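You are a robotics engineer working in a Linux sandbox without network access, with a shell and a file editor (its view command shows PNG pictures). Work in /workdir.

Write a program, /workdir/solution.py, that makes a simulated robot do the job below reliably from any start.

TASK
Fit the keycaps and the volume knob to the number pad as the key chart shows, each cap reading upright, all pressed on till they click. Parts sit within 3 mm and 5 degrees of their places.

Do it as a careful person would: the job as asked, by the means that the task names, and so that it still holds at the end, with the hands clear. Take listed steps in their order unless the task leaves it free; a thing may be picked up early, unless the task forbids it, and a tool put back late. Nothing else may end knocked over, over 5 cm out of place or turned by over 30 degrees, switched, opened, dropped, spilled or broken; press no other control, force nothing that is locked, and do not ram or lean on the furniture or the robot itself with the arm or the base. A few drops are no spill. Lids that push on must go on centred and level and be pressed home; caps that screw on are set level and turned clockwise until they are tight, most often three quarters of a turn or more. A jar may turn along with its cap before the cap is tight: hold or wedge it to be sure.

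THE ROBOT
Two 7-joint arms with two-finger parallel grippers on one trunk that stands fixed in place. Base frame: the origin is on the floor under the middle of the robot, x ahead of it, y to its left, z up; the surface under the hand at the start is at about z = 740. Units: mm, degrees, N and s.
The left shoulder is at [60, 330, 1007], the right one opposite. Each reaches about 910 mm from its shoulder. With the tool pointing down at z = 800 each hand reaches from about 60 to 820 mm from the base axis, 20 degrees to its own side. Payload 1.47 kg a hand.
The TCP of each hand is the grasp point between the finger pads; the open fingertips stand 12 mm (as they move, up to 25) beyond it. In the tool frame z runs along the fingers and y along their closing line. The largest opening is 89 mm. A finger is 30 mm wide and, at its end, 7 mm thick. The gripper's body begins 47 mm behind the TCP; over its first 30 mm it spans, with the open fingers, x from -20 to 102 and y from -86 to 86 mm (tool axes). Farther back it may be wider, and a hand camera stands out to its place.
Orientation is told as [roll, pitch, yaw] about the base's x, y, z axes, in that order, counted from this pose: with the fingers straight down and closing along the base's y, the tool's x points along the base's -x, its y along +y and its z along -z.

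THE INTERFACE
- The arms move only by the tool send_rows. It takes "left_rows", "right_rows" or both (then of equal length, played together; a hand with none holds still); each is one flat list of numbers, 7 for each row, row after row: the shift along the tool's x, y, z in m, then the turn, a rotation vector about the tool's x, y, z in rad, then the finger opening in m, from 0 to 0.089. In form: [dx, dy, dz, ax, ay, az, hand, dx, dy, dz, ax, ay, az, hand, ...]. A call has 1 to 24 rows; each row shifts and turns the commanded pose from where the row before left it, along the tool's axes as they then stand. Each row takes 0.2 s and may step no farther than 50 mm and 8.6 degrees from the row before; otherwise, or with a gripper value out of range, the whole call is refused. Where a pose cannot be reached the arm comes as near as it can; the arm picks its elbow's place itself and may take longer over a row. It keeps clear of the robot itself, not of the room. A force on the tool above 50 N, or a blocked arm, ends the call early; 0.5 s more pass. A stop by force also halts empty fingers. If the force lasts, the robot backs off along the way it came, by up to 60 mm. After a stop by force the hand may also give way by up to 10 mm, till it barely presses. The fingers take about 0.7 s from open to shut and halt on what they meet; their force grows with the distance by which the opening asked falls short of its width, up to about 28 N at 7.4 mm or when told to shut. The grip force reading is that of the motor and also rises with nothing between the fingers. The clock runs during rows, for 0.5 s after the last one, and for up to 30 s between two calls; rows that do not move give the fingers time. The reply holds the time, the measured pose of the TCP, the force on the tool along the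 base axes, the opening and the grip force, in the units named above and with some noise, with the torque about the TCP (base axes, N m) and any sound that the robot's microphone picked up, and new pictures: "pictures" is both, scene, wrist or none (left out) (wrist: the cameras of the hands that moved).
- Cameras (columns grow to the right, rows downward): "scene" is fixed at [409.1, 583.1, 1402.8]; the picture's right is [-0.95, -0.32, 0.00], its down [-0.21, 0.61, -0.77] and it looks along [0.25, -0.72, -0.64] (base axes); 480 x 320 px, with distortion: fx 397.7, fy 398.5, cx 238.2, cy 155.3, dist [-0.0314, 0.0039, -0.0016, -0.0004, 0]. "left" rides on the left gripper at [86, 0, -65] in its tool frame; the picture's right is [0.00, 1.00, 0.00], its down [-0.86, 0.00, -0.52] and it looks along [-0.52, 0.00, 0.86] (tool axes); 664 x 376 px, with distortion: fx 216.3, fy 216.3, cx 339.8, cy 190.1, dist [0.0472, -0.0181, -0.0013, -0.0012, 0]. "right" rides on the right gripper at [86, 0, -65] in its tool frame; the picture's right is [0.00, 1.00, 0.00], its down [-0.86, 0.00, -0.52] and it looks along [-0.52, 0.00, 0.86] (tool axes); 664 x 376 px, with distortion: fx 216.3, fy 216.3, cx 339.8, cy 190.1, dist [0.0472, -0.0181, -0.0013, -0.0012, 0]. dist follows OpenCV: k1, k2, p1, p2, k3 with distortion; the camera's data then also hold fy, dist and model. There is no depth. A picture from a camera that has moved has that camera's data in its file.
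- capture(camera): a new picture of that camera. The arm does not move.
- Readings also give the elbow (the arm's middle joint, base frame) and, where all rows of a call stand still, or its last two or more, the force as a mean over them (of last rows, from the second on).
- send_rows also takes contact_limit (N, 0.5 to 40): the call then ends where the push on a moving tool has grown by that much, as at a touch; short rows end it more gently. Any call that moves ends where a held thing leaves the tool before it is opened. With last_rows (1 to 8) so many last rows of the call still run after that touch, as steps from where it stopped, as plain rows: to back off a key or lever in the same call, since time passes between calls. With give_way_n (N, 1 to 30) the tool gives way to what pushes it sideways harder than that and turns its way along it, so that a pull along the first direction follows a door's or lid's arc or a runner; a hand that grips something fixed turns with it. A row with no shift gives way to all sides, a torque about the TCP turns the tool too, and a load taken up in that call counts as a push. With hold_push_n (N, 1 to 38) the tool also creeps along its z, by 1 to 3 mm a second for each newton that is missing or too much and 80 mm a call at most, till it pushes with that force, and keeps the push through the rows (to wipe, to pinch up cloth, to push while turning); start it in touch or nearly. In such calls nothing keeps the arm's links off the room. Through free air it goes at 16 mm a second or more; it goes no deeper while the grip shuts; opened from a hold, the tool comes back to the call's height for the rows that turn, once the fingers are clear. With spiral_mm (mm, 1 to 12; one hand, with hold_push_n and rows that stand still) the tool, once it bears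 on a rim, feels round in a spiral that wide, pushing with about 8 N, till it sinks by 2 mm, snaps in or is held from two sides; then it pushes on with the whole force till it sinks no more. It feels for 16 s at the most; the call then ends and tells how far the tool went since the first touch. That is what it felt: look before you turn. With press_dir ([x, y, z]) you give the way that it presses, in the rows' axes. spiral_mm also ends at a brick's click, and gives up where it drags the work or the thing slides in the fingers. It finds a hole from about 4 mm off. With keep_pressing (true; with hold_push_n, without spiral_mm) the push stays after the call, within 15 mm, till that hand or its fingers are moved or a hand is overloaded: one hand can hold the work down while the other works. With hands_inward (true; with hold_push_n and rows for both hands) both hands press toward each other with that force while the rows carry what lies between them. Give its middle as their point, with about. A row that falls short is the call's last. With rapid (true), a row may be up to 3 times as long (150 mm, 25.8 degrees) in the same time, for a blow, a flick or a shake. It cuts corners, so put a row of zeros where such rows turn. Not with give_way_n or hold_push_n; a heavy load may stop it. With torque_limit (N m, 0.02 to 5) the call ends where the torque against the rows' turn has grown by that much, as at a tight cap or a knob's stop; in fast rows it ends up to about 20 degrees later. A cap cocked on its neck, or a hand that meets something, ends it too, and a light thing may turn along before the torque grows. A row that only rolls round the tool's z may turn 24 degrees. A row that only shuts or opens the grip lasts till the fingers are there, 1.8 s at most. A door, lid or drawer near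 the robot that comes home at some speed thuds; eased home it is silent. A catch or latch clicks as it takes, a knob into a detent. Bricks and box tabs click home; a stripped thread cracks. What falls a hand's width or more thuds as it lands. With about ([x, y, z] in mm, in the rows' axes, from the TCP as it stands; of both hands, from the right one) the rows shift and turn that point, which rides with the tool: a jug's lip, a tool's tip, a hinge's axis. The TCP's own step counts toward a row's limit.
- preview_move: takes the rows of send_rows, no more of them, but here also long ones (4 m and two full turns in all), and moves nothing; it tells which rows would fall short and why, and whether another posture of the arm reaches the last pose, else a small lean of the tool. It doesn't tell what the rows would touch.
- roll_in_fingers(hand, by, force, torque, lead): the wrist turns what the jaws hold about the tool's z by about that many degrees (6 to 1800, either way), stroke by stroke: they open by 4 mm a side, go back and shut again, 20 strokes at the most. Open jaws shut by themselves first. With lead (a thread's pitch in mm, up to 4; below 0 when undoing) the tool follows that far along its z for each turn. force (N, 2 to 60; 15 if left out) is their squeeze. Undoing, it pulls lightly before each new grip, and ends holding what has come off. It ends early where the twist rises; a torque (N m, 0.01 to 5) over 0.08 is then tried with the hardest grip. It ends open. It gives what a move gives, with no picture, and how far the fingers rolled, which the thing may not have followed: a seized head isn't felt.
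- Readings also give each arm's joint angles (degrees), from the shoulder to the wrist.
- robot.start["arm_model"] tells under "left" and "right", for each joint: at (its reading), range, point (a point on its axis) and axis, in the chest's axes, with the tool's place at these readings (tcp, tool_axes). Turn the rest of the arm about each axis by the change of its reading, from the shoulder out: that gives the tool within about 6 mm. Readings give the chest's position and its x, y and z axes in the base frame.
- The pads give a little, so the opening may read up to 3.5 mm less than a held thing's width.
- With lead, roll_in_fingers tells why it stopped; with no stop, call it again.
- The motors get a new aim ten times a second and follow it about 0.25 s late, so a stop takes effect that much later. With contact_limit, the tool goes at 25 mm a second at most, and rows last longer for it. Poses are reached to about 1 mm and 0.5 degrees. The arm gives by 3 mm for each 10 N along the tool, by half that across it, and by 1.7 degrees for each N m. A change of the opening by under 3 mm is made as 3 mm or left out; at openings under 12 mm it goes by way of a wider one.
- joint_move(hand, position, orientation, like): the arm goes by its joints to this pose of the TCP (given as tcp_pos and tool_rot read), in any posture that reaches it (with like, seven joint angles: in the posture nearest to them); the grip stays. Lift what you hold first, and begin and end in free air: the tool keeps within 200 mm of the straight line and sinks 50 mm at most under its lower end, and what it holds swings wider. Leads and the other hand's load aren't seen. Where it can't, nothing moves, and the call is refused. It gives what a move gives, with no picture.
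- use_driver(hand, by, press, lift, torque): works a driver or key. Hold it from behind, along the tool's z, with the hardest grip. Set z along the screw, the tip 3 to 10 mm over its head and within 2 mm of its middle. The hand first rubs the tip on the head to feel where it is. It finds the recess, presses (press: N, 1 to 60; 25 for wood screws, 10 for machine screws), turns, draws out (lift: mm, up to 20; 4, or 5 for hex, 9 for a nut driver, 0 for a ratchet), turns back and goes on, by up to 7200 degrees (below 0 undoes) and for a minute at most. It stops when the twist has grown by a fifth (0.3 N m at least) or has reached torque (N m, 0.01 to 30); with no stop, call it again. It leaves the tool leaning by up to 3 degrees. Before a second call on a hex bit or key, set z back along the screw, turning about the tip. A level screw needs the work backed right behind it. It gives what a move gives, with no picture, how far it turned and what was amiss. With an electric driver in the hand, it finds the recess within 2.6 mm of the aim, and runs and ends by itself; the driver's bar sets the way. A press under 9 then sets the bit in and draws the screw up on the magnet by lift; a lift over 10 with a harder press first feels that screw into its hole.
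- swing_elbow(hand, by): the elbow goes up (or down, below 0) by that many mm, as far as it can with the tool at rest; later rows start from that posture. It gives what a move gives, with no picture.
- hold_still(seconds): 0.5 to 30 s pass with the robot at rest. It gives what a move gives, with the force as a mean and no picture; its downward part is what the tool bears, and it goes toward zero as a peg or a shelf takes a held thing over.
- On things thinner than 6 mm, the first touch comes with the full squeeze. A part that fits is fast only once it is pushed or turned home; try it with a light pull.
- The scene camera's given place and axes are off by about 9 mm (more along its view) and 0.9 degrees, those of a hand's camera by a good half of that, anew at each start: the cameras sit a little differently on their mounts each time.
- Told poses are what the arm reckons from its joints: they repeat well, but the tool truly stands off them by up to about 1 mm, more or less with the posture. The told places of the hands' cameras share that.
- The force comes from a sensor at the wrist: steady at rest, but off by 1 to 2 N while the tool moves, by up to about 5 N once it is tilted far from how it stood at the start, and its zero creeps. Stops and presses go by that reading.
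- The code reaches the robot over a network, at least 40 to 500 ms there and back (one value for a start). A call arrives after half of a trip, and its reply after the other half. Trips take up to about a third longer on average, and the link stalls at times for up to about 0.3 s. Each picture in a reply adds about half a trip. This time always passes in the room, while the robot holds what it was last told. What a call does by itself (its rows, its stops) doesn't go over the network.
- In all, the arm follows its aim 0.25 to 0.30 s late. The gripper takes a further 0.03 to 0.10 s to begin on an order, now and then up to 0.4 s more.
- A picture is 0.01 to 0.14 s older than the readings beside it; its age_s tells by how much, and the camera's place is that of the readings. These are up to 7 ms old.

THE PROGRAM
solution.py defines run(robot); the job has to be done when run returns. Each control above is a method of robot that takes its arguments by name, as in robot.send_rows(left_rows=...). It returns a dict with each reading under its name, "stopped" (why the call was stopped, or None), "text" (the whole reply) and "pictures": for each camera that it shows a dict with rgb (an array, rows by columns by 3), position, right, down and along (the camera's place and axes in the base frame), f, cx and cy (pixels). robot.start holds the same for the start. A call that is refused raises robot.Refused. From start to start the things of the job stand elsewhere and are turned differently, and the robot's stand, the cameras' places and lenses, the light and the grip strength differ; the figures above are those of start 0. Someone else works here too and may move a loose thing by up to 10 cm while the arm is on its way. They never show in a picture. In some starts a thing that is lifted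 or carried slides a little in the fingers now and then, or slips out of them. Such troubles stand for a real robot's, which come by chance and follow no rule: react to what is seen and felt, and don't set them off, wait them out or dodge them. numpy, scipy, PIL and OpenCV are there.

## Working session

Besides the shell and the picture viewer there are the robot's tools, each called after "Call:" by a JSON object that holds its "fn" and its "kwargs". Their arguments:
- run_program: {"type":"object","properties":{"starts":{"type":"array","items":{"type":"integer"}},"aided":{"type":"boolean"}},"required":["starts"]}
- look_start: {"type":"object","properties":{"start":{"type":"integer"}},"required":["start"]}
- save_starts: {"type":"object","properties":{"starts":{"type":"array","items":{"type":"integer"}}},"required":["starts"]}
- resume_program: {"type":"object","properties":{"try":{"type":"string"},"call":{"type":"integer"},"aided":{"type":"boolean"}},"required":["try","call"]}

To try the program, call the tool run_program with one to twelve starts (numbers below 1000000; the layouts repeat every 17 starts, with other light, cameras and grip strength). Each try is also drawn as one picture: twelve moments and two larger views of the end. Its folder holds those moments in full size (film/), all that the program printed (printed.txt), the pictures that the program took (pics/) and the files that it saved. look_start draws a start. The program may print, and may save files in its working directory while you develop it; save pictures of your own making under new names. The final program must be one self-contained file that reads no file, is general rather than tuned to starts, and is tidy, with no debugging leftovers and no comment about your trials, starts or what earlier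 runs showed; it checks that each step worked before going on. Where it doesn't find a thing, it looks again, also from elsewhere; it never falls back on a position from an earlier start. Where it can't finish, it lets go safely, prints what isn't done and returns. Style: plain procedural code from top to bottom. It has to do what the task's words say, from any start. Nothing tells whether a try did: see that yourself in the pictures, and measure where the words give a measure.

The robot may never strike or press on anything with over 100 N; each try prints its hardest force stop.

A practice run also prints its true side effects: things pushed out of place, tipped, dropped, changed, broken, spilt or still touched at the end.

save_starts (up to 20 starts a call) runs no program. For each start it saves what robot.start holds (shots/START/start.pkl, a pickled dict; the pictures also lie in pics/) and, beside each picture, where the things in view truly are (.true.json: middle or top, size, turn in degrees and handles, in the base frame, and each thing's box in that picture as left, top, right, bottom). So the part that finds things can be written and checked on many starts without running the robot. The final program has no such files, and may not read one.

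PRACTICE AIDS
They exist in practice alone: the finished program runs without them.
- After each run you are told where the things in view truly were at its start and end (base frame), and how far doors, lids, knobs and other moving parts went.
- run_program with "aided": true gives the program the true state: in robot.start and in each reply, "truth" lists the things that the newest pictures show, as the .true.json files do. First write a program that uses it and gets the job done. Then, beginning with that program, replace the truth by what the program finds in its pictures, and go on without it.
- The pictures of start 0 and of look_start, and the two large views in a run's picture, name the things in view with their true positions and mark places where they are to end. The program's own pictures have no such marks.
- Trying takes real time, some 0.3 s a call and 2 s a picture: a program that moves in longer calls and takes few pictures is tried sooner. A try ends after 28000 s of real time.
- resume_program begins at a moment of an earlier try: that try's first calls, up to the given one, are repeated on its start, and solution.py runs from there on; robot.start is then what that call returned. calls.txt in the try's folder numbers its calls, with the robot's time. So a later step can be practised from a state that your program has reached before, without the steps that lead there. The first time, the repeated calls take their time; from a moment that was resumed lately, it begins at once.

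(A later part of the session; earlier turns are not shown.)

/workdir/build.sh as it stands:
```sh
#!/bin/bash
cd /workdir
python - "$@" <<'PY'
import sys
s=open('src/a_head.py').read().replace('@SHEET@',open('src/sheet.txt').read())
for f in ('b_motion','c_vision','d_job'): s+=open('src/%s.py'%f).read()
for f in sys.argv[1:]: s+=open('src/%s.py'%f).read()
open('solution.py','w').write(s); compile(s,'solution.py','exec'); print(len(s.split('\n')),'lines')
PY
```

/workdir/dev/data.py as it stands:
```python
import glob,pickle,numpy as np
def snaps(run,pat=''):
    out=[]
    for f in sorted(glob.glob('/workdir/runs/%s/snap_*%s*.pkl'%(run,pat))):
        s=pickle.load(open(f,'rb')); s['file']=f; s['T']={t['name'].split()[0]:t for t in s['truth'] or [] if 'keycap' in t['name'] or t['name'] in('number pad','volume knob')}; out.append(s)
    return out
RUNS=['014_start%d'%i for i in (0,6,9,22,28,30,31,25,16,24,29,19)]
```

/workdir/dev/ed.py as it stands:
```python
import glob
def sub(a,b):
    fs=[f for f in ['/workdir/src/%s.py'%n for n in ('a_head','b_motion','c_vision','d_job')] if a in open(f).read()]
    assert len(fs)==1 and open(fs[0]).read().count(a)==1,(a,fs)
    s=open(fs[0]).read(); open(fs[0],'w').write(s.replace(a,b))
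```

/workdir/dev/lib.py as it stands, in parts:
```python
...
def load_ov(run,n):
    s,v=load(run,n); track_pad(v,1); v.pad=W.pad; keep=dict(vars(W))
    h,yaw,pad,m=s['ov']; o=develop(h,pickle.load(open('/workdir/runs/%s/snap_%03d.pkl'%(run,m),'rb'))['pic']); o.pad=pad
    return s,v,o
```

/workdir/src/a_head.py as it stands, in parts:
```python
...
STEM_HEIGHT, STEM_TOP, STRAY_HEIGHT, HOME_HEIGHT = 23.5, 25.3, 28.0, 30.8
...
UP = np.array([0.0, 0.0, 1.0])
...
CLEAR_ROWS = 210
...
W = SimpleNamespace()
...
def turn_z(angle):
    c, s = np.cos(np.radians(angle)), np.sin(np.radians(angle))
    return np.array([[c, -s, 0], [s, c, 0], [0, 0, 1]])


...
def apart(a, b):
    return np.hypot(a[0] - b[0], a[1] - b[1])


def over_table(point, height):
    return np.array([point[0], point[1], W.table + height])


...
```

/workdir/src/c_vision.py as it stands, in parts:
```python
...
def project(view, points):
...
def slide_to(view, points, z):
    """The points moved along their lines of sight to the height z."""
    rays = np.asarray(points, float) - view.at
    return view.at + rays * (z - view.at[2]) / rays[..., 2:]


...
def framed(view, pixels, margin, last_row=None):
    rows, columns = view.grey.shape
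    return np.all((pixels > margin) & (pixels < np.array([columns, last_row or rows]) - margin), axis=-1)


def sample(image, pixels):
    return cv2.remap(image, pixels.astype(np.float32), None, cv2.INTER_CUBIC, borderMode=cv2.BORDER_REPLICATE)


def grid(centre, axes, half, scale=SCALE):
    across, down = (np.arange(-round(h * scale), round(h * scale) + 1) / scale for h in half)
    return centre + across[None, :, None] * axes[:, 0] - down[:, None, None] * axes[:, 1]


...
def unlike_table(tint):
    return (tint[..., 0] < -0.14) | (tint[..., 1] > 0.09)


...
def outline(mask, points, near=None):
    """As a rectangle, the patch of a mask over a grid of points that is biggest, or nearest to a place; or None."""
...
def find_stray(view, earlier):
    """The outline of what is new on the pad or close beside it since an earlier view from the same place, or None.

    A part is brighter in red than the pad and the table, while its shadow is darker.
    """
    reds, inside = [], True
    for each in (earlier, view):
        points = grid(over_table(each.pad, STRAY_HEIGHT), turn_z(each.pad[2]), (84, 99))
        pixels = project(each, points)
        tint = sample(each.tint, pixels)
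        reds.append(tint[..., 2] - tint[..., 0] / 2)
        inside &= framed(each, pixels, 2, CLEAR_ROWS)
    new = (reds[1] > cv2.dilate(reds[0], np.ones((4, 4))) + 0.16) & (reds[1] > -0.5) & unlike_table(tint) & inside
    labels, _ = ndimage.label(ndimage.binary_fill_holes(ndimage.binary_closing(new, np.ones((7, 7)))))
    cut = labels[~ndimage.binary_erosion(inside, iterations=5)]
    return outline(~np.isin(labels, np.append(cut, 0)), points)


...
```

```bash
cd /workdir && sed -n '331,$p' src/d_job.py; cat dev/w4.py dev/w6.py
```

```text
        if can_work(hand, top, yaw, lean):
            floor = max(meeting_heights(known, top, yaw, lean, opening).max() + 0.8, 3)
            crowding = np.sum(meeting_heights(clutter, top, yaw, lean, opening) > floor)
            across = turn % 180 == 0 and shape.length > shape.width + 2.5
            cost = 4 * floor + 2 * crowding - room / 2 + 2 * (hand != W.hand)
            if to_roll:
                cost += abs(lean - ROLL_FROM) + 30 * across + abs(wrap(yaw - W.roll_yaw)) / 20
            else:
                cost += abs(lean) / 2 - 3 * across + 8 * W.tries[name, "stray", turn % 180, lean]
            options.append(SimpleNamespace(name=name, hand=hand, turn=turn, yaw=yaw, lean=lean, opening=opening,
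                                           floor=floor, rolls=lean >= 12 and not across, cost=cost))
    if not options:
        raise RuntimeError(f"no hand reaches the {name}")
    grasp = min(options, key=lambda grasp: grasp.cost)
    hand, yaw, lean = grasp.hand, grasp.yaw, grasp.lean
    W.tries[name, "stray", grasp.turn % 180, lean] += 1
    use(hand)
    tcp = tcp_for(top, yaw, lean)
    lift(hand, STRAY_CLEARANCE)
    travel(hand, at_height(tcp, yaw, lean, STRAY_CLEARANCE), yaw, lean, grasp.opening)
    if not (straight(hand, at_height(tcp, yaw, lean, grasp.floor + 18), 3, contact_limit=3)
            and straight(hand, at_height(tcp, yaw, lean, grasp.floor), 1.5, contact_limit=2.5)):
        straight(hand, W.aim[hand][0] + UP, 1)
    if grip(hand, 0.0) <= 0.8:
        raise RuntimeError(f"the fingers missed the {name}")
    W.held = grasp
    W.unpressed.discard(name)
    straight(hand, at_height(tcp, yaw, lean, STRAY_CLEARANCE), 5)


def rescue(name):
    """Look for a part that is not on its place: take it off the pad, or else look over the table where it was lost."""
    W.astray.add(name)
    W.tries[name, "rescue"] += 1
    hand = W.overview.hand
    use(hand)
    view = overview(hand, W.overview.yaw + W.pad[2] - W.overview.pad[2])
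    shape = find_stray(view, W.overview)
    if shape and shape.length < max(SIZES[name]) + 14 and W.tries[name, "rescue"] < 16:
        under = max((z - W.table for *place, z in pad_points() if apart(place, shape.centre) < 7), default=0)
        shape.centre = slide_to(view, over_table(shape.centre, STRAY_HEIGHT), W.table + 12 + 0.7 * under)[:2]
        if not under:
            view, shape = look_from_above(hand, shape.centre)
        take_stray(name, shape, view, to_roll=False)
        set_down(MIDDLE)
    else:
        W.unpressed.discard(name)
        W.visited = []
        use(best_hand(W.last_held))
        look_at(W.hand, over_table(W.last_held, 6), 110)


def knob_is_upright(view, shape):
    """A knob on its side has no round outline; one that is upside down shows its dark hole."""
    lightness = sample(view.tint[..., 2], project(view, grid(over_table(shape.centre, 15), np.eye(3), (6, 6))))
    return shape.length < shape.width + 2.5 and lightness[9:16, 9:16].mean() > np.median(lightness) - 0.25


def lean_over(spot, lean):
    """Lean the tool above a spot, across the forearm, so that the wrist never has to bend backward."""
    yaw = SIDES[W.hand] * 90
    travel(W.hand, at_height(tcp_for(spot, yaw, lean), yaw, lean, STRAY_CLEARANCE), yaw, lean)


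def roll_over(view, shape):
    """Turn a dropped part that does not show its top over by a quarter turn, the same way round as the last time."""
    fits = [name for name in sorted(W.astray) if W.tries[name, "roll"] < 12
            and -2 < shape.length - max(SIZES[name]) < 7 and 10 < shape.width < min(SIZES[name][:2]) + 7]
    if not fits:
        raise RuntimeError(f"there is no part to be read at {shape.centre.round()}")
    W.tries[fits[0], "roll"] += 1
    W.leads.append(shape.centre)
    take_stray(fits[0], shape, view, to_roll=True)
    drop_lead(shape.centre)
    spot = over_table(free_spot(MIDDLE), 12)
    if W.held.rolls:
        W.roll_yaw = SIDES[W.hand] * 90
        lean_over(spot, 0)
        lean_over(spot, W.held.lean - ROLL)
    set_down(spot)
    lean_over(spot, 0)


# ---------------------------------------------------------------- putting on and pressing

def put_on():
    """Lower the held part onto its stem and let it drop the last bit, so that the fingers stay above its neighbours."""
    grasp, hand = W.held, W.hand
    for _ in range(4):
        yaw = W.pad[2] + grasp.turn
        if not can_work(hand, home_of(grasp.name), yaw, grasp.lean):
            return
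        travel(hand, at_height(tcp_for(home_of(grasp.name), yaw, grasp.lean), yaw, grasp.lean), yaw, grasp.lean)
        view = look(hand)
        offset = check_hold(view)
        if not track_pad(view, 0):
            find_pad(hand)
            continue
        home, yaw = home_of(grasp.name), W.pad[2] + grasp.turn
        W.facing[hand] = (yaw, grasp.lean)
        tcp = tcp_for(home - 0.85 * turn_z(yaw) @ offset, yaw, grasp.lean)
        straight(hand, tcp + UP * 12, 6, rest=1)
        touched = not straight(hand, tcp + UP * (GRIP_DEPTH + 0.7), 1, contact_limit=3)
        on_rim = touched and measured(hand)[0][2] - tcp[2] > (10 if grasp.name == "knob" else 6)
        view = develop(hand, capture(hand))
        steady = apart(check_hold(view), offset) < 1.2
        track_pad(view, 0)
        if steady and not on_rim and apart(home, home_of(grasp.name)) < 1.5:
            W.unpressed.add(grasp.name)
            W.last_held = home
            let_go(hand)
            return


def pressing_pose(hand, point, wanted_turn):
    """A yaw and a slight lean at which the edge of the shut fingers can bear on a point."""
    poses = sorted((abs(lean) + 3 * (lean > 0) + abs(turn - wanted_turn) / 60, W.facing[hand][0] + turn, lean)
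                   for turn in range(-180, 180, 15) for lean in (-6, 6, *LEANS))
    for _, yaw, lean in poses:
        if can_work(hand, point, yaw, lean):
            return yaw, lean
    raise RuntimeError(f"the {hand} fingertips do not reach {point.round()}")


def lean_on(hand, tcp, step, push):
    """Aim deeper by a step, and to the side by as much as keeps the arm's give from dragging the fingers."""
    inward = (W.shoulder[hand] - tcp) * [1, 1, 0]
    lead = step * (0.33 * inward / np.linalg.norm(inward) - UP) + push * [0.4, 0.4, 0]
    straight(hand, W.aim[hand][0] + lead, 2.5, rest=2)


def twist(hand, tcp, top, angle):
    """Turn a loose cap on its stem under the fingertips."""
    lean_on(hand, tcp, 2.5, np.zeros(3))
    start, (yaw, lean) = W.aim[hand][0], W.facing[hand]
    pivot = top + start - measured(hand)[0]
    poses = [(pivot + turn_z(part) @ (start - pivot), tool_axes(yaw + part, lean)) for part in np.linspace(0, angle, 5)]
    send(hand, poses[1:] + poses[-1:] * 2)
    W.facing[hand] = (yaw + angle, lean)


def push_home(hand, tcp, unloaded, hardest):
    """Push straight down, harder step by step, till the part clicks."""
    step, depth, push = 2.5, 0.0, np.zeros(3)
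    while not W.clicked and push[2] < 37 and depth < 31:
        lean_on(hand, tcp, step, push)
        depth, push = depth + step, force(hand) - unloaded
        step = min(np.clip(min(7, 39 - push[2]) * depth / max(push[2], 1), 0.5, 5), 32 - depth)
    if hardest and not W.clicked:
        straight(hand, tcp, 5, rest=1)
        send(hand, [W.aim[hand]] * 24, hold_push_n=38, give_way_n=2, press_dir=(-W.aim[hand][1][2]).tolist())
        adopt_pose(hand)


def press(name):
    """Check that a part sits on its place; turn it straight if it is askew, else press it on with the shut fingers."""
    hand = best_hand(home_of(name))
    use(hand)
    view = look_at_pad(hand, np.multiply(PLACES[name], 0.6), 70)
    found = read_again(view, name, home_of(name), W.pad[2])
    if not found or apart(found.top, home_of(name)) > 2.2:
        rescue(name)
        return
    askew = wrap(W.pad[2] - found.yaw)
    tries = W.tries[name, "press"]
    yaw, lean = pressing_pose(hand, found.top, wanted_turn=60 * (tries > 2))
    spot = found.top + (0, -1.2, 1.2)[tries % 3] * tool_axes(yaw)[:, 0]
    tcp = tcp_for(spot, yaw, lean, depth=0, overlap=0)
    travel(hand, at_height(tcp, yaw, lean), yaw, lean, opening=0.0)
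    straight(hand, tcp + UP * 8, 8, rest=3)
    unloaded, W.clicked = force(hand), False
    if straight(hand, tcp - UP * 4, 1, contact_limit=2):
        W.tries[name, "press"] += 1
        raise RuntimeError(f"the fingers did not meet the {name}")
    if measured(hand)[0][2] > tcp[2] + 3.5:
        rescue(name)
        return
    try:
        if abs(askew) > 2.2 + 0.4 * W.tries[name, "twist"]:
            W.tries[name, "twist"] += 1
            twist(hand, tcp, found.top, askew)
        else:
            W.tries[name, "press"] += 1
            push_home(hand, tcp, unloaded, hardest=tries in (3, 6, 9))
        straight(hand, measured(hand)[0] + UP * 2, 5, rest=1)
    finally:
        if W.clicked:
            W.unpressed.remove(name)
            W.astray.discard(name)
            W.fitted.add(name)
            W.overview = None


# ---------------------------------------------------------------- the job

def follow_lead():
    """Look at the nearest place where a part may lie, and take what is there to the pad or toward it."""
    here = W.aim[W.hand][0]
    lead = min(W.leads, key=lambda lead: apart(lead, here) + 1000 * (best_hand(lead, W.pad) != W.hand))
    hand = best_hand(lead, W.pad)
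    try:
        use(hand)
        view = look_at(hand, over_table(lead, 6))
    finally:
        tick_off(lead)
    blob = min(view.blobs, key=lambda blob: apart(blob.centre, lead), default=None)
    if blob is None or apart(blob.centre, lead) > 25:
        return
    tick_off(blob.centre)
    part = read_part(view, blob)
    if not part or (part.name == "knob" and "knob" in W.astray):
        view, blob = look_from_above(hand, blob.centre)
        part = read_part(view, blob)
        if not part or (part.name == "knob" and not knob_is_upright(view, blob)):
            roll_over(view, blob)
            return
    grasp = choose_grasp(part, view)
    if not grasp or part.name in W.fitted or W.tries[part.name, "pick"] > 16:
        raise RuntimeError(f"the {part.name} at {blob.centre.round()} is left alone")
    W.leads.append(blob.centre)
    pick(grasp, part)
    if grasp.serves:
        put_on()
    else:
        set_down(MIDDLE)


def next_step():
    """Do what is due next. Return False once nothing more can be done."""
    if W.held and not holding():
        W.unpressed.add(W.held.name)
        W.held, W.last_held = None, W.aim[W.hand][0]
    waiting = [name for name in sorted(W.unpressed) if W.tries[name, "press"] < 10]
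    if W.held:
        set_down(W.aim[W.hand][0] + 0.15 * (W.shoulder[W.hand] - W.aim[W.hand][0]))
    elif W.pad_known and not W.overview:
        W.overview = overview(W.hand, W.facing[W.hand][0])
    elif W.pad_known and waiting:
        press(waiting[0])
    elif not W.leads and (W.pad_known or not W.pad_spotted):
        if W.tries["survey", len(W.fitted)] > 5:
            return False
        survey()
    elif W.unready:
        use(W.unready.pop())
    elif not W.pad_known:
        use(best_hand(W.pad))
        find_pad(W.hand)
    else:
        follow_lead()
    return True


def begin(robot):
    W.robot, W.reading = robot, robot.start
    chest = np.array(robot.start["chest position"])
    W.shoulder = {hand: chest + robot.start["arm_model"][hand]["point"][0] for hand in SIDES}
    W.aim, W.facing, W.opening = {}, {}, {hand: 89.0 for hand in SIDES}
    for hand in SIDES:
        adopt_pose(hand)
    W.hand, W.held, W.last_held, W.clicked, W.roll_yaw = "right", None, MIDDLE, False, 180.0
    W.table, W.levels, W.table_blue = 740.0, {}, {}
    W.mount, W.calibrated, W.unready = {hand: np.zeros(6) for hand in SIDES}, set(), list(SIDES)
    W.chart_foot, W.charts_traced = np.full(len(YS), 700.0), False
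    W.free, W.leads, W.visited = np.zeros(CELLS.shape[:2], bool), [], []
    W.pad, W.pad_spotted, W.pad_known, W.overview = None, False, False, None
    W.fitted, W.unpressed, W.astray, W.tries = set(), set(), set(), Counter()


def work():
    for _ in range(300):
        try:
            if len(W.fitted) == len(PLACES) or not next_step():
                return
        except (RuntimeError, W.robot.Refused) as trouble:
            print("Trying again:", trouble)


def finish():
    """Put down what is still held and take the hand away."""
    for _ in range(4):
        try:
            if holding():
                set_down(MIDDLE)
            park(W.hand)
            return
        except (RuntimeError, W.robot.Refused) as trouble:
            print("Trying again:", trouble)


def run(robot):
    begin(robot)
    try:
        work()
    finally:
        finish()
    missing = [name for name in PLACES if name not in W.fitted]
    print("Not done: " + ", ".join(missing) if missing else "All parts are on and have clicked.")
exec(open('/workdir/dev/lib.py').read())
ims=[]
for r in sys.argv[2:]:
    L=open('/workdir/runs/%s/log.txt'%r).read().split('\n'); last=None
    for i,l in enumerate(L):
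        m=re.search(r'pic (\d+)',l)
        if m: n=int(m[1])
        if '>rescue' in l: name=l.split()[-1]
        if '=find_stray' in l:
            s,v,o=load_ov(r,n); t=s['T'].get(MN[name])
            if t is None: continue
            key=(name,tuple(np.round(np.array(t['centre'])/4)))
            if key==last or (last and last[0]==name and W.tries[name,'rescue']>3): continue
            last=key
            sh=find_stray(v,o); c=np.array(t['centre'],float)
            pts=grid(slide_to(v,c,W.table+28),turn_z(W.pad[2]),(32,32),2.6)
            im=sample(v.picture['rgb'],project(v,pts))[...,::-1]; im=(255*(im/255.)**0.6).astype(np.uint8).copy()
            if sh:
                P=box_corners(np.r_[sh.centre,0],sh.yaw,(sh.length,sh.width,0))[[0,2,6,4]]
                q=((P-pts[83,83])@turn_z(W.pad[2]))[:,:2]*[2.6,-2.6]+83
                cv2.polylines(im,[np.int32(q)],True,(0,255,0),1)
            res='miss' if any('missed' in x for x in L[i:i+22]) else ''
            cv2.putText(im,'%s %d %s t%d %s'%(r[-2:],n,name,t['tilt'],res),(2,11),0,0.4,(0,255,255),1); cv2.putText(im,'z%d-%d'%tuple(np.array(t['foot_top_z'])-740),(2,162),0,0.4,(0,255,255),1); ims.append(im)
while len(ims)%8: ims.append(ims[0]*0)
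cv2.imwrite(sys.argv[1],np.vstack([np.hstack(ims[i:i+8]) for i in range(0,len(ims),8)]))
exec(open('/workdir/dev/lib.py').read())
for r in sys.argv[1:]:
    L=open('/workdir/runs/%s/log.txt'%r).read().split('\n'); last=None
    for i,l in enumerate(L):
        m=re.search(r'pic (\d+)',l)
        if m: n=int(m[1])
        if '>rescue' in l: name=l.split()[-1]
        if '=find_stray' in l:
            s,v,o=load_ov(r,n); t=s['T'].get(MN[name])
            if t is None: continue
            key=(name,tuple(np.round(np.array(t['centre'])/4)))
            if key==last or (last and last[0]==name and W.tries[name,'rescue']>3): continue
            last=key; sh=find_stray(v,o)
            if not sh: continue
            c=np.array(t['centre'],float); c[:2]+=W.pad[:2]-s['T']['number']['centre'][:2]
            hs=[h for *p,h in pad_points() if apart(p,sh.centre)<7]; z=max(hs,default=W.table)
            P=over_table(sh.centre,28); zs=np.arange(0,50); best=zs[np.argmin([apart(slide_to(v,P,W.table+k),c) for k in zs])]
            print(r[-2:],n,name.ljust(5),'under %.0f'%(z-W.table),'true z',np.array(t['foot_top_z'])-740,'best',best,'err',[round(float(apart(slide_to(v,P,z+k),c)),1) for k in (2,4,6,8)],'size %.0f %.0f'%(sh.length,sh.width))
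```

```bash
cd /workdir && cat dev/lib.py && ls runs | tail -40 && cat dev/w9.py
```

```text
import sys,pickle,glob,time,re; sys.path.insert(0,'/workdir/dev')
from data import *
exec(open('/workdir/src/a_head.py').read().replace('@SHEET@',open('/workdir/src/sheet.txt').read())+''.join(open('/workdir/src/%s.py'%f).read() for f in('b_motion','c_vision','d_job')))
np.set_printoptions(precision=1,suppress=True,linewidth=200)
NM=dict(zip('seven eight nine minus four five six plus one two three enter zero point volume'.split(),PLACES)); MN={v:k for k,v in NM.items()}
def fresh():
    W.mount={h:np.zeros(6) for h in SIDES}; W.table=740.; W.table_blue={}; W.pad=None; W.fitted=set(); W.unpressed=set(); W.leads=[]; W.visited=[]
    W.free=np.zeros(CELLS.shape[:2],bool); W.chart_foot=np.full(len(YS),700.)
def blue(S):
    for h in SIDES:
        L=[tints(s['pic'])[:CLEAR_ROWS,:,0] for s in S if s['hand']==h]
        if L: W.table_blue[h]=np.percentile(L,85)
def load(run,n):
    s=pickle.load(open('/workdir/runs/%s/snap_%03d.pkl'%(run,n),'rb')); fresh(); vars(W).update(s['W']); W.reading=s['last']
    s['T']={t['name'].split()[0]:t for t in s['truth'] or []}
    return s,(develop(s['hand'],s['pic']) if s['hand'] in W.table_blue else None)
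def pics(run,after):
    out=[];n=None
    for l in open('/workdir/runs/%s/log.txt'%run):
        m=re.search(r'pic (\d+)',l)
        if m: n=int(m[1])
        if after in l: out.append(n)
    return out
def load_ov(run,n):
    s,v=load(run,n); track_pad(v,1); v.pad=W.pad; keep=dict(vars(W))
    h,yaw,pad,m=s['ov']; o=develop(h,pickle.load(open('/workdir/runs/%s/snap_%03d.pkl'%(run,m),'rb'))['pic']); o.pad=pad
    return s,v,o
014_start25
014_start28
014_start29
014_start30
014_start31
014_start6
014_start9
015_start0
015_start18
015_start21
016_start18
017_start0
017_start6
017_start9
018_start1
018_start10
018_start16
018_start19
019_start53
019_start54
019_start55
019_start56
019_start58
019_start59
019_start61
019_start62
019_start63
019_start64
019_start65
019_start66
020_start62
021_start62
022_start10
022_start11
022_start14
022_start16
022_start19
022_start7
023_start14
023_start8
exec(open('/workdir/dev/lib.py').read())
rows=[]
for run,n in [('023_start14',51),('023_start14',57),('023_start8',pics('023_start8','=find_stray')[0]),('022_start10',pics('022_start10','=find_stray')[0]),('022_start7',pics('022_start7','=find_stray')[0])]:
    s,v,o=load_ov(run,n); T=[]
    for e in (o,v):
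        pts=grid(over_table(e.pad,STRAY_HEIGHT),turn_z(e.pad[2]),(60,76)); T.append(sample(e.tint,project(e,pts)))
    d=T[1]-T[0]; g=lambda x,k:np.uint8(np.clip(128+k*x,0,255))
    rows.append(np.vstack([g(d[...,2]-d[...,0]/2,400),g(-d[...,0],800)]))
cv2.imwrite('/workdir/v/a.png',np.hstack(rows))
```

```bash
cd /workdir && cat > dev/w10.py <<'E'
exec(open('/workdir/dev/lib.py').read())
old=find_stray
def find_stray2(view, earlier, th):
    both, inside = [], True
    for each in (earlier, view):
        points = grid(over_table(each.pad, STRAY_HEIGHT), turn_z(each.pad[2]), (84, 99))
        pixels = project(each, points)
        both.append(sample(each.tint, pixels))
        inside &= framed(each, pixels, 2, CLEAR_ROWS)
    (was_blue, blue), (was_red, red) = [t[..., 0] for t in both], [t[..., 2] - t[..., 0] / 2 for t in both]
    near = np.ones((4, 4))
    new = (red > cv2.dilate(was_red, near) + 0.16) & (red > -0.5)
    new |= (blue < cv2.erode(was_blue, near) - th) & (cv2.erode(was_red, near) > -0.7)
    new &= unlike_table(both[1]) & inside
    labels, _ = ndimage.label(ndimage.binary_fill_holes(ndimage.binary_closing(new, np.ones((7, 7)))))
    cut = labels[~ndimage.binary_erosion(inside, iterations=5)]
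    return outline(~np.isin(labels, np.append(cut, 0)), points), new, was_red
ims=[]
for r in sorted(os.path.basename(p) for g in ('017','018','019','022','023') for p in glob.glob('/workdir/runs/%s_*'%g)):
    L=open('/workdir/runs/%s/log.txt'%r).read().split('\n'); last=None
    for i,l in enumerate(L):
        m=re.search(r'pic (\d+)',l)
        if m: n=int(m[1])
        if '>rescue' in l: name=l.split()[-1]
        if '=find_stray' in l:
            try: s,v,o=load_ov(r,n)
            except Exception as e: continue
            t=s['T'].get(MN[name])
            key=(name,None if t is None else tuple(np.round(np.array(t['centre'])/4)))
            if key==last or (last and last[0]==name and W.tries[name,'rescue']>3): continue
            last=key
            a=old(v,o); b,new,wr=find_stray2(v,o,0.05)
            if t is not None:
                c=np.array(t['centre'],float); c[:2]+=W.pad[:2]-s['T']['number']['centre'][:2]
                cc=slide_to(v,c+UP*3,W.table+28); rel=turn_z(-W.pad[2])[:2,:2]@(c[:2]-W.pad[:2])
            f=lambda x:'none' if not x else '%.0fx%.0f e%.1f'%(x.length,x.width,apart(x.centre,cc) if t else -1)
            print(r,n,name.ljust(5),rel.round() if t else None,'|',f(a),'|',f(b),'  <<<' if f(a)!=f(b) else '')
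E
python dev/w10.py 2>&1 | tail -70
```

```text
Traceback (most recent call last):
  File "/workdir/dev/w10.py", line 19, in <module>
    for r in sorted(os.path.basename(p) for g in ('017','018','019','022','023') for p in glob.glob('/workdir/runs/%s_*'%g)):
             ~~~~~~^^^^^^^^^^^^^^^^^^^^^^^^^^^^^^^^^^^^^^^^^^^^^^^^^^^^^^^^^^^^^^^^^^^^^^^^^^^^^^^^^^^^^^^^^^^^^^^^^^^^^^^^^
  File "/workdir/dev/w10.py", line 19, in <genexpr>
    for r in sorted(os.path.basename(p) for g in ('017','018','019','022','023') for p in glob.glob('/workdir/runs/%s_*'%g)):
                    ^^
NameError: name 'os' is not defined. Did you forget to import 'os'?
```

```bash
cd /workdir && sed -i '1a import os' dev/w10.py && python dev/w10.py 2>&1 | tail -90
```

```text
017_start0 188 -     [34. 31.] | 18x11 e2.3 | 20x18 e1.5   <<<
017_start0 190 -     [36. 31.] | 17x11 e2.2 | 20x17 e2.2   <<<
017_start6 57 +     [-77.  11.] | 15x11 e1.4 | 20x13 e0.8   <<<
017_start6 76 8     [-10.  32.] | 20x17 e1.3 | 22x18 e0.8   <<<
017_start6 90 Del   [ -1. -40.] | 21x20 e1.3 | 25x22 e1.0   <<<
017_start6 118 2     [142.  15.] | 21x20 e143.0 | 22x21 e143.5   <<<
017_start6 159 1     [-28. -38.] | 24x20 e1.4 | 24x20 e1.1   <<<
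017_start6 179 3     [ 17. -34.] | 21x18 e1.9 | 21x19 e1.8   <<<
017_start9 40 2     [-10. -26.] | 22x20 e1.2 | 23x20 e1.1   <<<
017_start9 42 2     None | none | none 
017_start9 73 Del   [73. -8.] | 17x14 e0.2 | 18x17 e0.9   <<<
017_start9 92 -     [-20.  79.] | 15x12 e2.5 | 17x14 e1.3   <<<
017_start9 111 0     [-28.  50.] | 39x19 e0.8 | 40x22 e0.9   <<<
017_start9 123 4     [-198.   81.] | none | none 
017_start9 144 knob  [15. 40.] | 19x17 e0.6 | 23x22 e1.0   <<<
018_start1 53 4     [-24.  -8.] | 25x19 e1.9 | 26x20 e3.0   <<<
018_start1 83 3     [-128.  118.] | 21x18 e154.5 | 27x21 e156.2   <<<
018_start1 126 5     [-29. -13.] | 24x15 e0.7 | 26x15 e2.0   <<<
018_start1 146 Del   [ -9. -79.] | 18x17 e1.5 | 20x19 e0.7   <<<
018_start1 148 Del   [-131.  125.] | none | none 
018_start16 28 0     [-122.    9.] | none | none 
018_start16 47 1     [-63. -36.] | none | none 
018_start16 55 9     [-27.  15.] | 24x21 e2.0 | 24x23 e1.5   <<<
018_start16 108 2     [  4. -37.] | 21x20 e0.4 | 21x20 e0.4 
018_start16 124 Del   [-22. -33.] | 24x17 e0.8 | 24x17 e0.8 
018_start16 155 8     [69. -3.] | 16x15 e0.9 | 18x17 e1.3   <<<
018_start16 216 knob  [ 62. -21.] | 16x14 e3.1 | 27x23 e2.5   <<<
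018_start16 220 knob  [ 62. -23.] | 17x14 e2.9 | 28x23 e2.5   <<<
018_start19 38 knob  [16. 59.] | 21x21 e0.2 | 25x23 e1.0   <<<
018_start19 50 7     [-20.  33.] | 22x21 e55.3 | 26x24 e55.6   <<<
018_start19 86 Del   [ 21. -38.] | 22x22 e1.5 | 25x25 e89.3   <<<
018_start19 100 3     [ 26. -18.] | 19x16 e1.2 | 19x17 e0.8   <<<
019_start56 75 3     [210. -32.] | none | none 
019_start62 36 6     None | none | none 
019_start62 159 5     None | none | none 
022_start10 22 -     [-21. -19.] | 20x18 e1.5 | 20x18 e1.5 
022_start10 24 -     [164.  -2.] | none | none 
022_start10 47 8     [-9. 18.] | 22x19 e1.3 | 23x19 e1.7   <<<
022_start10 49 8     [-2. 17.] | 21x19 e0.3 | 21x20 e0.2   <<<
022_start10 66 0     [-7. 35.] | 39x16 e0.5 | 42x21 e1.6   <<<
022_start10 86 9     [15. 19.] | 21x20 e1.6 | 26x21 e3.1   <<<
022_start10 103 7     [  52. -162.] | none | 14x13 e107.2   <<<
022_start10 109 7     [22. 42.] | 18x12 e3.3 | 23x22 e1.2   <<<
022_start10 127 3     [22.  0.] | 21x21 e0.7 | 23x21 e0.8   <<<
022_start10 129 3     [22.  0.] | 21x21 e1.6 | 23x23 e1.2   <<<
022_start10 157 5     [0. 1.] | 20x20 e1.2 | 20x20 e1.2 
022_start10 173 +     [108. -29.] | none | none 
022_start10 190 6     [ 22. -86.] | 18x18 e1.1 | 21x19 e0.4   <<<
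022_start10 210 knob  [-35. -89.] | 19x19 e1.5 | 26x21 e1.4   <<<
022_start10 217 knob  [108. -61.] | none | none 
022_start10 224 1     [-98.   6.] | none | none 
022_start11 61 +     [ 28. -17.] | 17x13 e0.3 | 17x13 e0.3 
022_start11 63 +     [ 28. -18.] | 17x13 e0.6 | 17x13 e0.6 
022_start11 143 -     [-143.   -6.] | none | none 
022_start14 23 0     [-14. -89.] | none | none 
022_start14 80 5     [-11.  -2.] | 22x19 e0.6 | 22x19 e0.6 
022_start14 101 3     [11. -6.] | 19x18 e1.2 | 22x18 e0.9   <<<
022_start14 121 6     [13. 36.] | 17x16 e0.6 | 21x19 e1.0   <<<
022_start14 158 8     [-11.  18.] | 21x19 e1.4 | 22x19 e1.3   <<<
022_start14 170 1     [-87. -98.] | none | none 
022_start14 193 Del   [ 18. -47.] | 21x21 e1.1 | 22x21 e0.6   <<<
022_start16 53 9     [-3.  5.] | 24x21 e1.5 | 26x21 e2.0   <<<
022_start16 74 -     [ 500. -221.] | none | none 
022_start16 103 Del   [-38.  48.] | 19x19 e1.8 | 22x22 e1.7   <<<
022_start16 121 +     [101. -10.] | none | none 
022_start16 156 7     None | none | none 
022_start19 23 knob  [51. 77.] | none | none 
022_start19 49 3     [-16. -36.] | 21x16 e1.5 | 20x17 e1.3   <<<
022_start19 55 6     [10. -4.] | 21x19 e0.9 | 21x19 e0.9 
022_start19 66 1     [ 12. -50.] | 20x12 e6.0 | 21x13 e5.8   <<<
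022_start19 81 2     [ -9. -27.] | 23x22 e1.8 | 26x22 e2.6   <<<
022_start7 22 6     [18. 39.] | 19x19 e0.6 | 23x22 e1.3   <<<
022_start7 50 8     [-44. -80.] | 20x13 e2.3 | 26x15 e0.6   <<<
022_start7 76 9     [ 9. 13.] | 21x19 e2.4 | 21x19 e2.4 
022_start7 81 9     [-130.   98.] | none | none 
022_start7 111 7     [-31.  18.] | 21x20 e1.0 | 22x21 e1.0   <<<
022_start7 123 2     [-16. -18.] | 22x21 e0.8 | 22x21 e0.8 
022_start7 148 +     [  48. -140.] | none | 12x10 e79.6   <<<
022_start7 157 4     [-69.  44.] | 17x17 e0.8 | 23x18 e1.8   <<<
022_start7 189 Del   [ 12. -51.] | 25x21 e2.4 | 25x21 e2.4 
022_start7 212 5     [-10.  -8.] | 22x21 e1.0 | 22x21 e1.0 
022_start7 214 5     [-11. -10.] | 21x19 e2.1 | 21x19 e2.1 
023_start14 36 4     [10. 37.] | 20x17 e1.7 | 22x21 e1.0   <<<
023_start14 51 +     [13. 35.] | none | 17x15 e0.1   <<<
023_start14 57 -     [-20.  43.] | none | 15x14 e33.1   <<<
023_start14 94 6     [-63. 106.] | none | none 
023_start14 139 Del   [ 47. 138.] | none | none 
023_start8 67 6     [-33.  36.] | 22x17 e1.0 | 24x19 e1.1   <<<
023_start8 81 2     [-34.  39.] | 21x17 e1.4 | 24x19 e1.5   <<<
023_start8 106 9     [-33.  35.] | 22x16 e1.1 | 24x18 e1.3   <<<
```

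```bash
cd /workdir && python - <<'E'
exec(open('/workdir/dev/ed.py').read())
sub('''    A part is brighter in red than the pad and the table, while its shadow is darker.
    """
    reds, inside = [], True
    for each in (earlier, view):
        points = grid(over_table(each.pad, STRAY_HEIGHT), turn_z(each.pad[2]), (84, 99))
        pixels = project(each, points)
        tint = sample(each.tint, pixels)
        reds.append(tint[..., 2] - tint[..., 0] / 2)
        inside &= framed(each, pixels, 2, CLEAR_ROWS)
    new = (reds[1] > cv2.dilate(reds[0], np.ones((4, 4))) + 0.16) & (reds[1] > -0.5) & unlike_table(tint) & inside
    labels, _ = ndimage.label(ndimage.binary_fill_holes(ndimage.binary_closing(new, np.ones((7, 7)))))
    cut = labels[~ndimage.binary_erosion(inside, iterations=5)]
    return outline(~np.isin(labels, np.append(cut, 0)), points)
''','''    Most parts are brighter in red than the pad and the table, while their shadows are darker. A grey cap on the
    casing round the label is only less blue than that.
    """
    reds, blues, inside = [], [], True
    for each in (earlier, view):
        points = grid(over_table(each.pad, STRAY_HEIGHT), turn_z(each.pad[2]), (84, 99))
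        pixels = project(each, points)
        tint = sample(each.tint, pixels)
        reds.append(tint[..., 2] - tint[..., 0] / 2)
        blues.append(tint[..., 0])
        inside &= framed(each, pixels, 2, CLEAR_ROWS)
    x, y, _ = np.moveaxis(grid(np.zeros(3), np.eye(3), (84, 99)), 2, 0)
    brighter = (reds[1] > cv2.dilate(reds[0], np.ones((4, 4))) + 0.16) & (reds[1] > -0.5)
    greyer = (blues[1] < cv2.erode(blues[0], np.ones((4, 4))) - 0.05) & (abs(x) < 50) & (abs(y - 45) < 20)
    for new in (brighter, brighter | greyer):
        patches = ndimage.binary_closing(new & unlike_table(tint) & inside, np.ones((7, 7)))
        labels, _ = ndimage.label(ndimage.binary_fill_holes(patches))
        cut = labels[~ndimage.binary_erosion(inside, iterations=5)]
        shape = outline(~np.isin(labels, np.append(cut, 0)), points)
        if shape:
            return shape
    return None
''')
E
python dev/w10.py 2>&1 | awk -F'|' '{print $1 "|" $2}' | grep -E "none|023|start10 103|start7 148"
```

```text
017_start0 63 5     [-6. 57.] | none 
017_start0 65 5     None | none 
017_start0 126 Del   [-29. -78.] | none 
017_start0 130 Del   [-26. -80.] | none 
017_start0 180 2     [92.  2.] | none 
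017_start9 42 2     None | none 
017_start9 123 4     [-198.   81.] | none 
018_start1 148 Del   [-131.  125.] | none 
018_start16 28 0     [-122.    9.] | none 
018_start16 47 1     [-63. -36.] | none 
019_start56 75 3     [210. -32.] | none 
019_start62 36 6     None | none 
019_start62 159 5     None | none 
022_start10 24 -     [164.  -2.] | none 
022_start10 103 7     [  52. -162.] | none 
022_start10 173 +     [108. -29.] | none 
022_start10 217 knob  [108. -61.] | none 
022_start10 224 1     [-98.   6.] | none 
022_start11 143 -     [-143.   -6.] | none 
022_start14 23 0     [-14. -89.] | none 
022_start14 170 1     [-87. -98.] | none 
022_start16 74 -     [ 500. -221.] | none 
022_start16 121 +     [101. -10.] | none 
022_start16 156 7     None | none 
022_start19 23 knob  [51. 77.] | none 
022_start7 81 9     [-130.   98.] | none 
022_start7 148 +     [  48. -140.] | none 
023_start14 36 4     [10. 37.] | 20x17 e1.7 
023_start14 51 +     [13. 35.] | 17x15 e0.1 
023_start14 57 -     [-20.  43.] | 15x14 e33.1 
023_start14 94 6     [-63. 106.] | none 
023_start14 139 Del   [ 47. 138.] | none 
023_start8 67 6     [-33.  36.] | 22x17 e1.0 
023_start8 81 2     [-34.  39.] | 21x17 e1.4 
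023_start8 106 9     [-33.  35.] | 22x16 e1.1 
```

```bash
cd /workdir && ./build.sh && awk 'length>120' solution.py | head; python -m pyflakes solution.py 2>&1 | head; grep -n "truth\|open(" solution.py | head; cp -r src src_v3
```

```text
1326 lines
python3.13: No module named pyflakes
```

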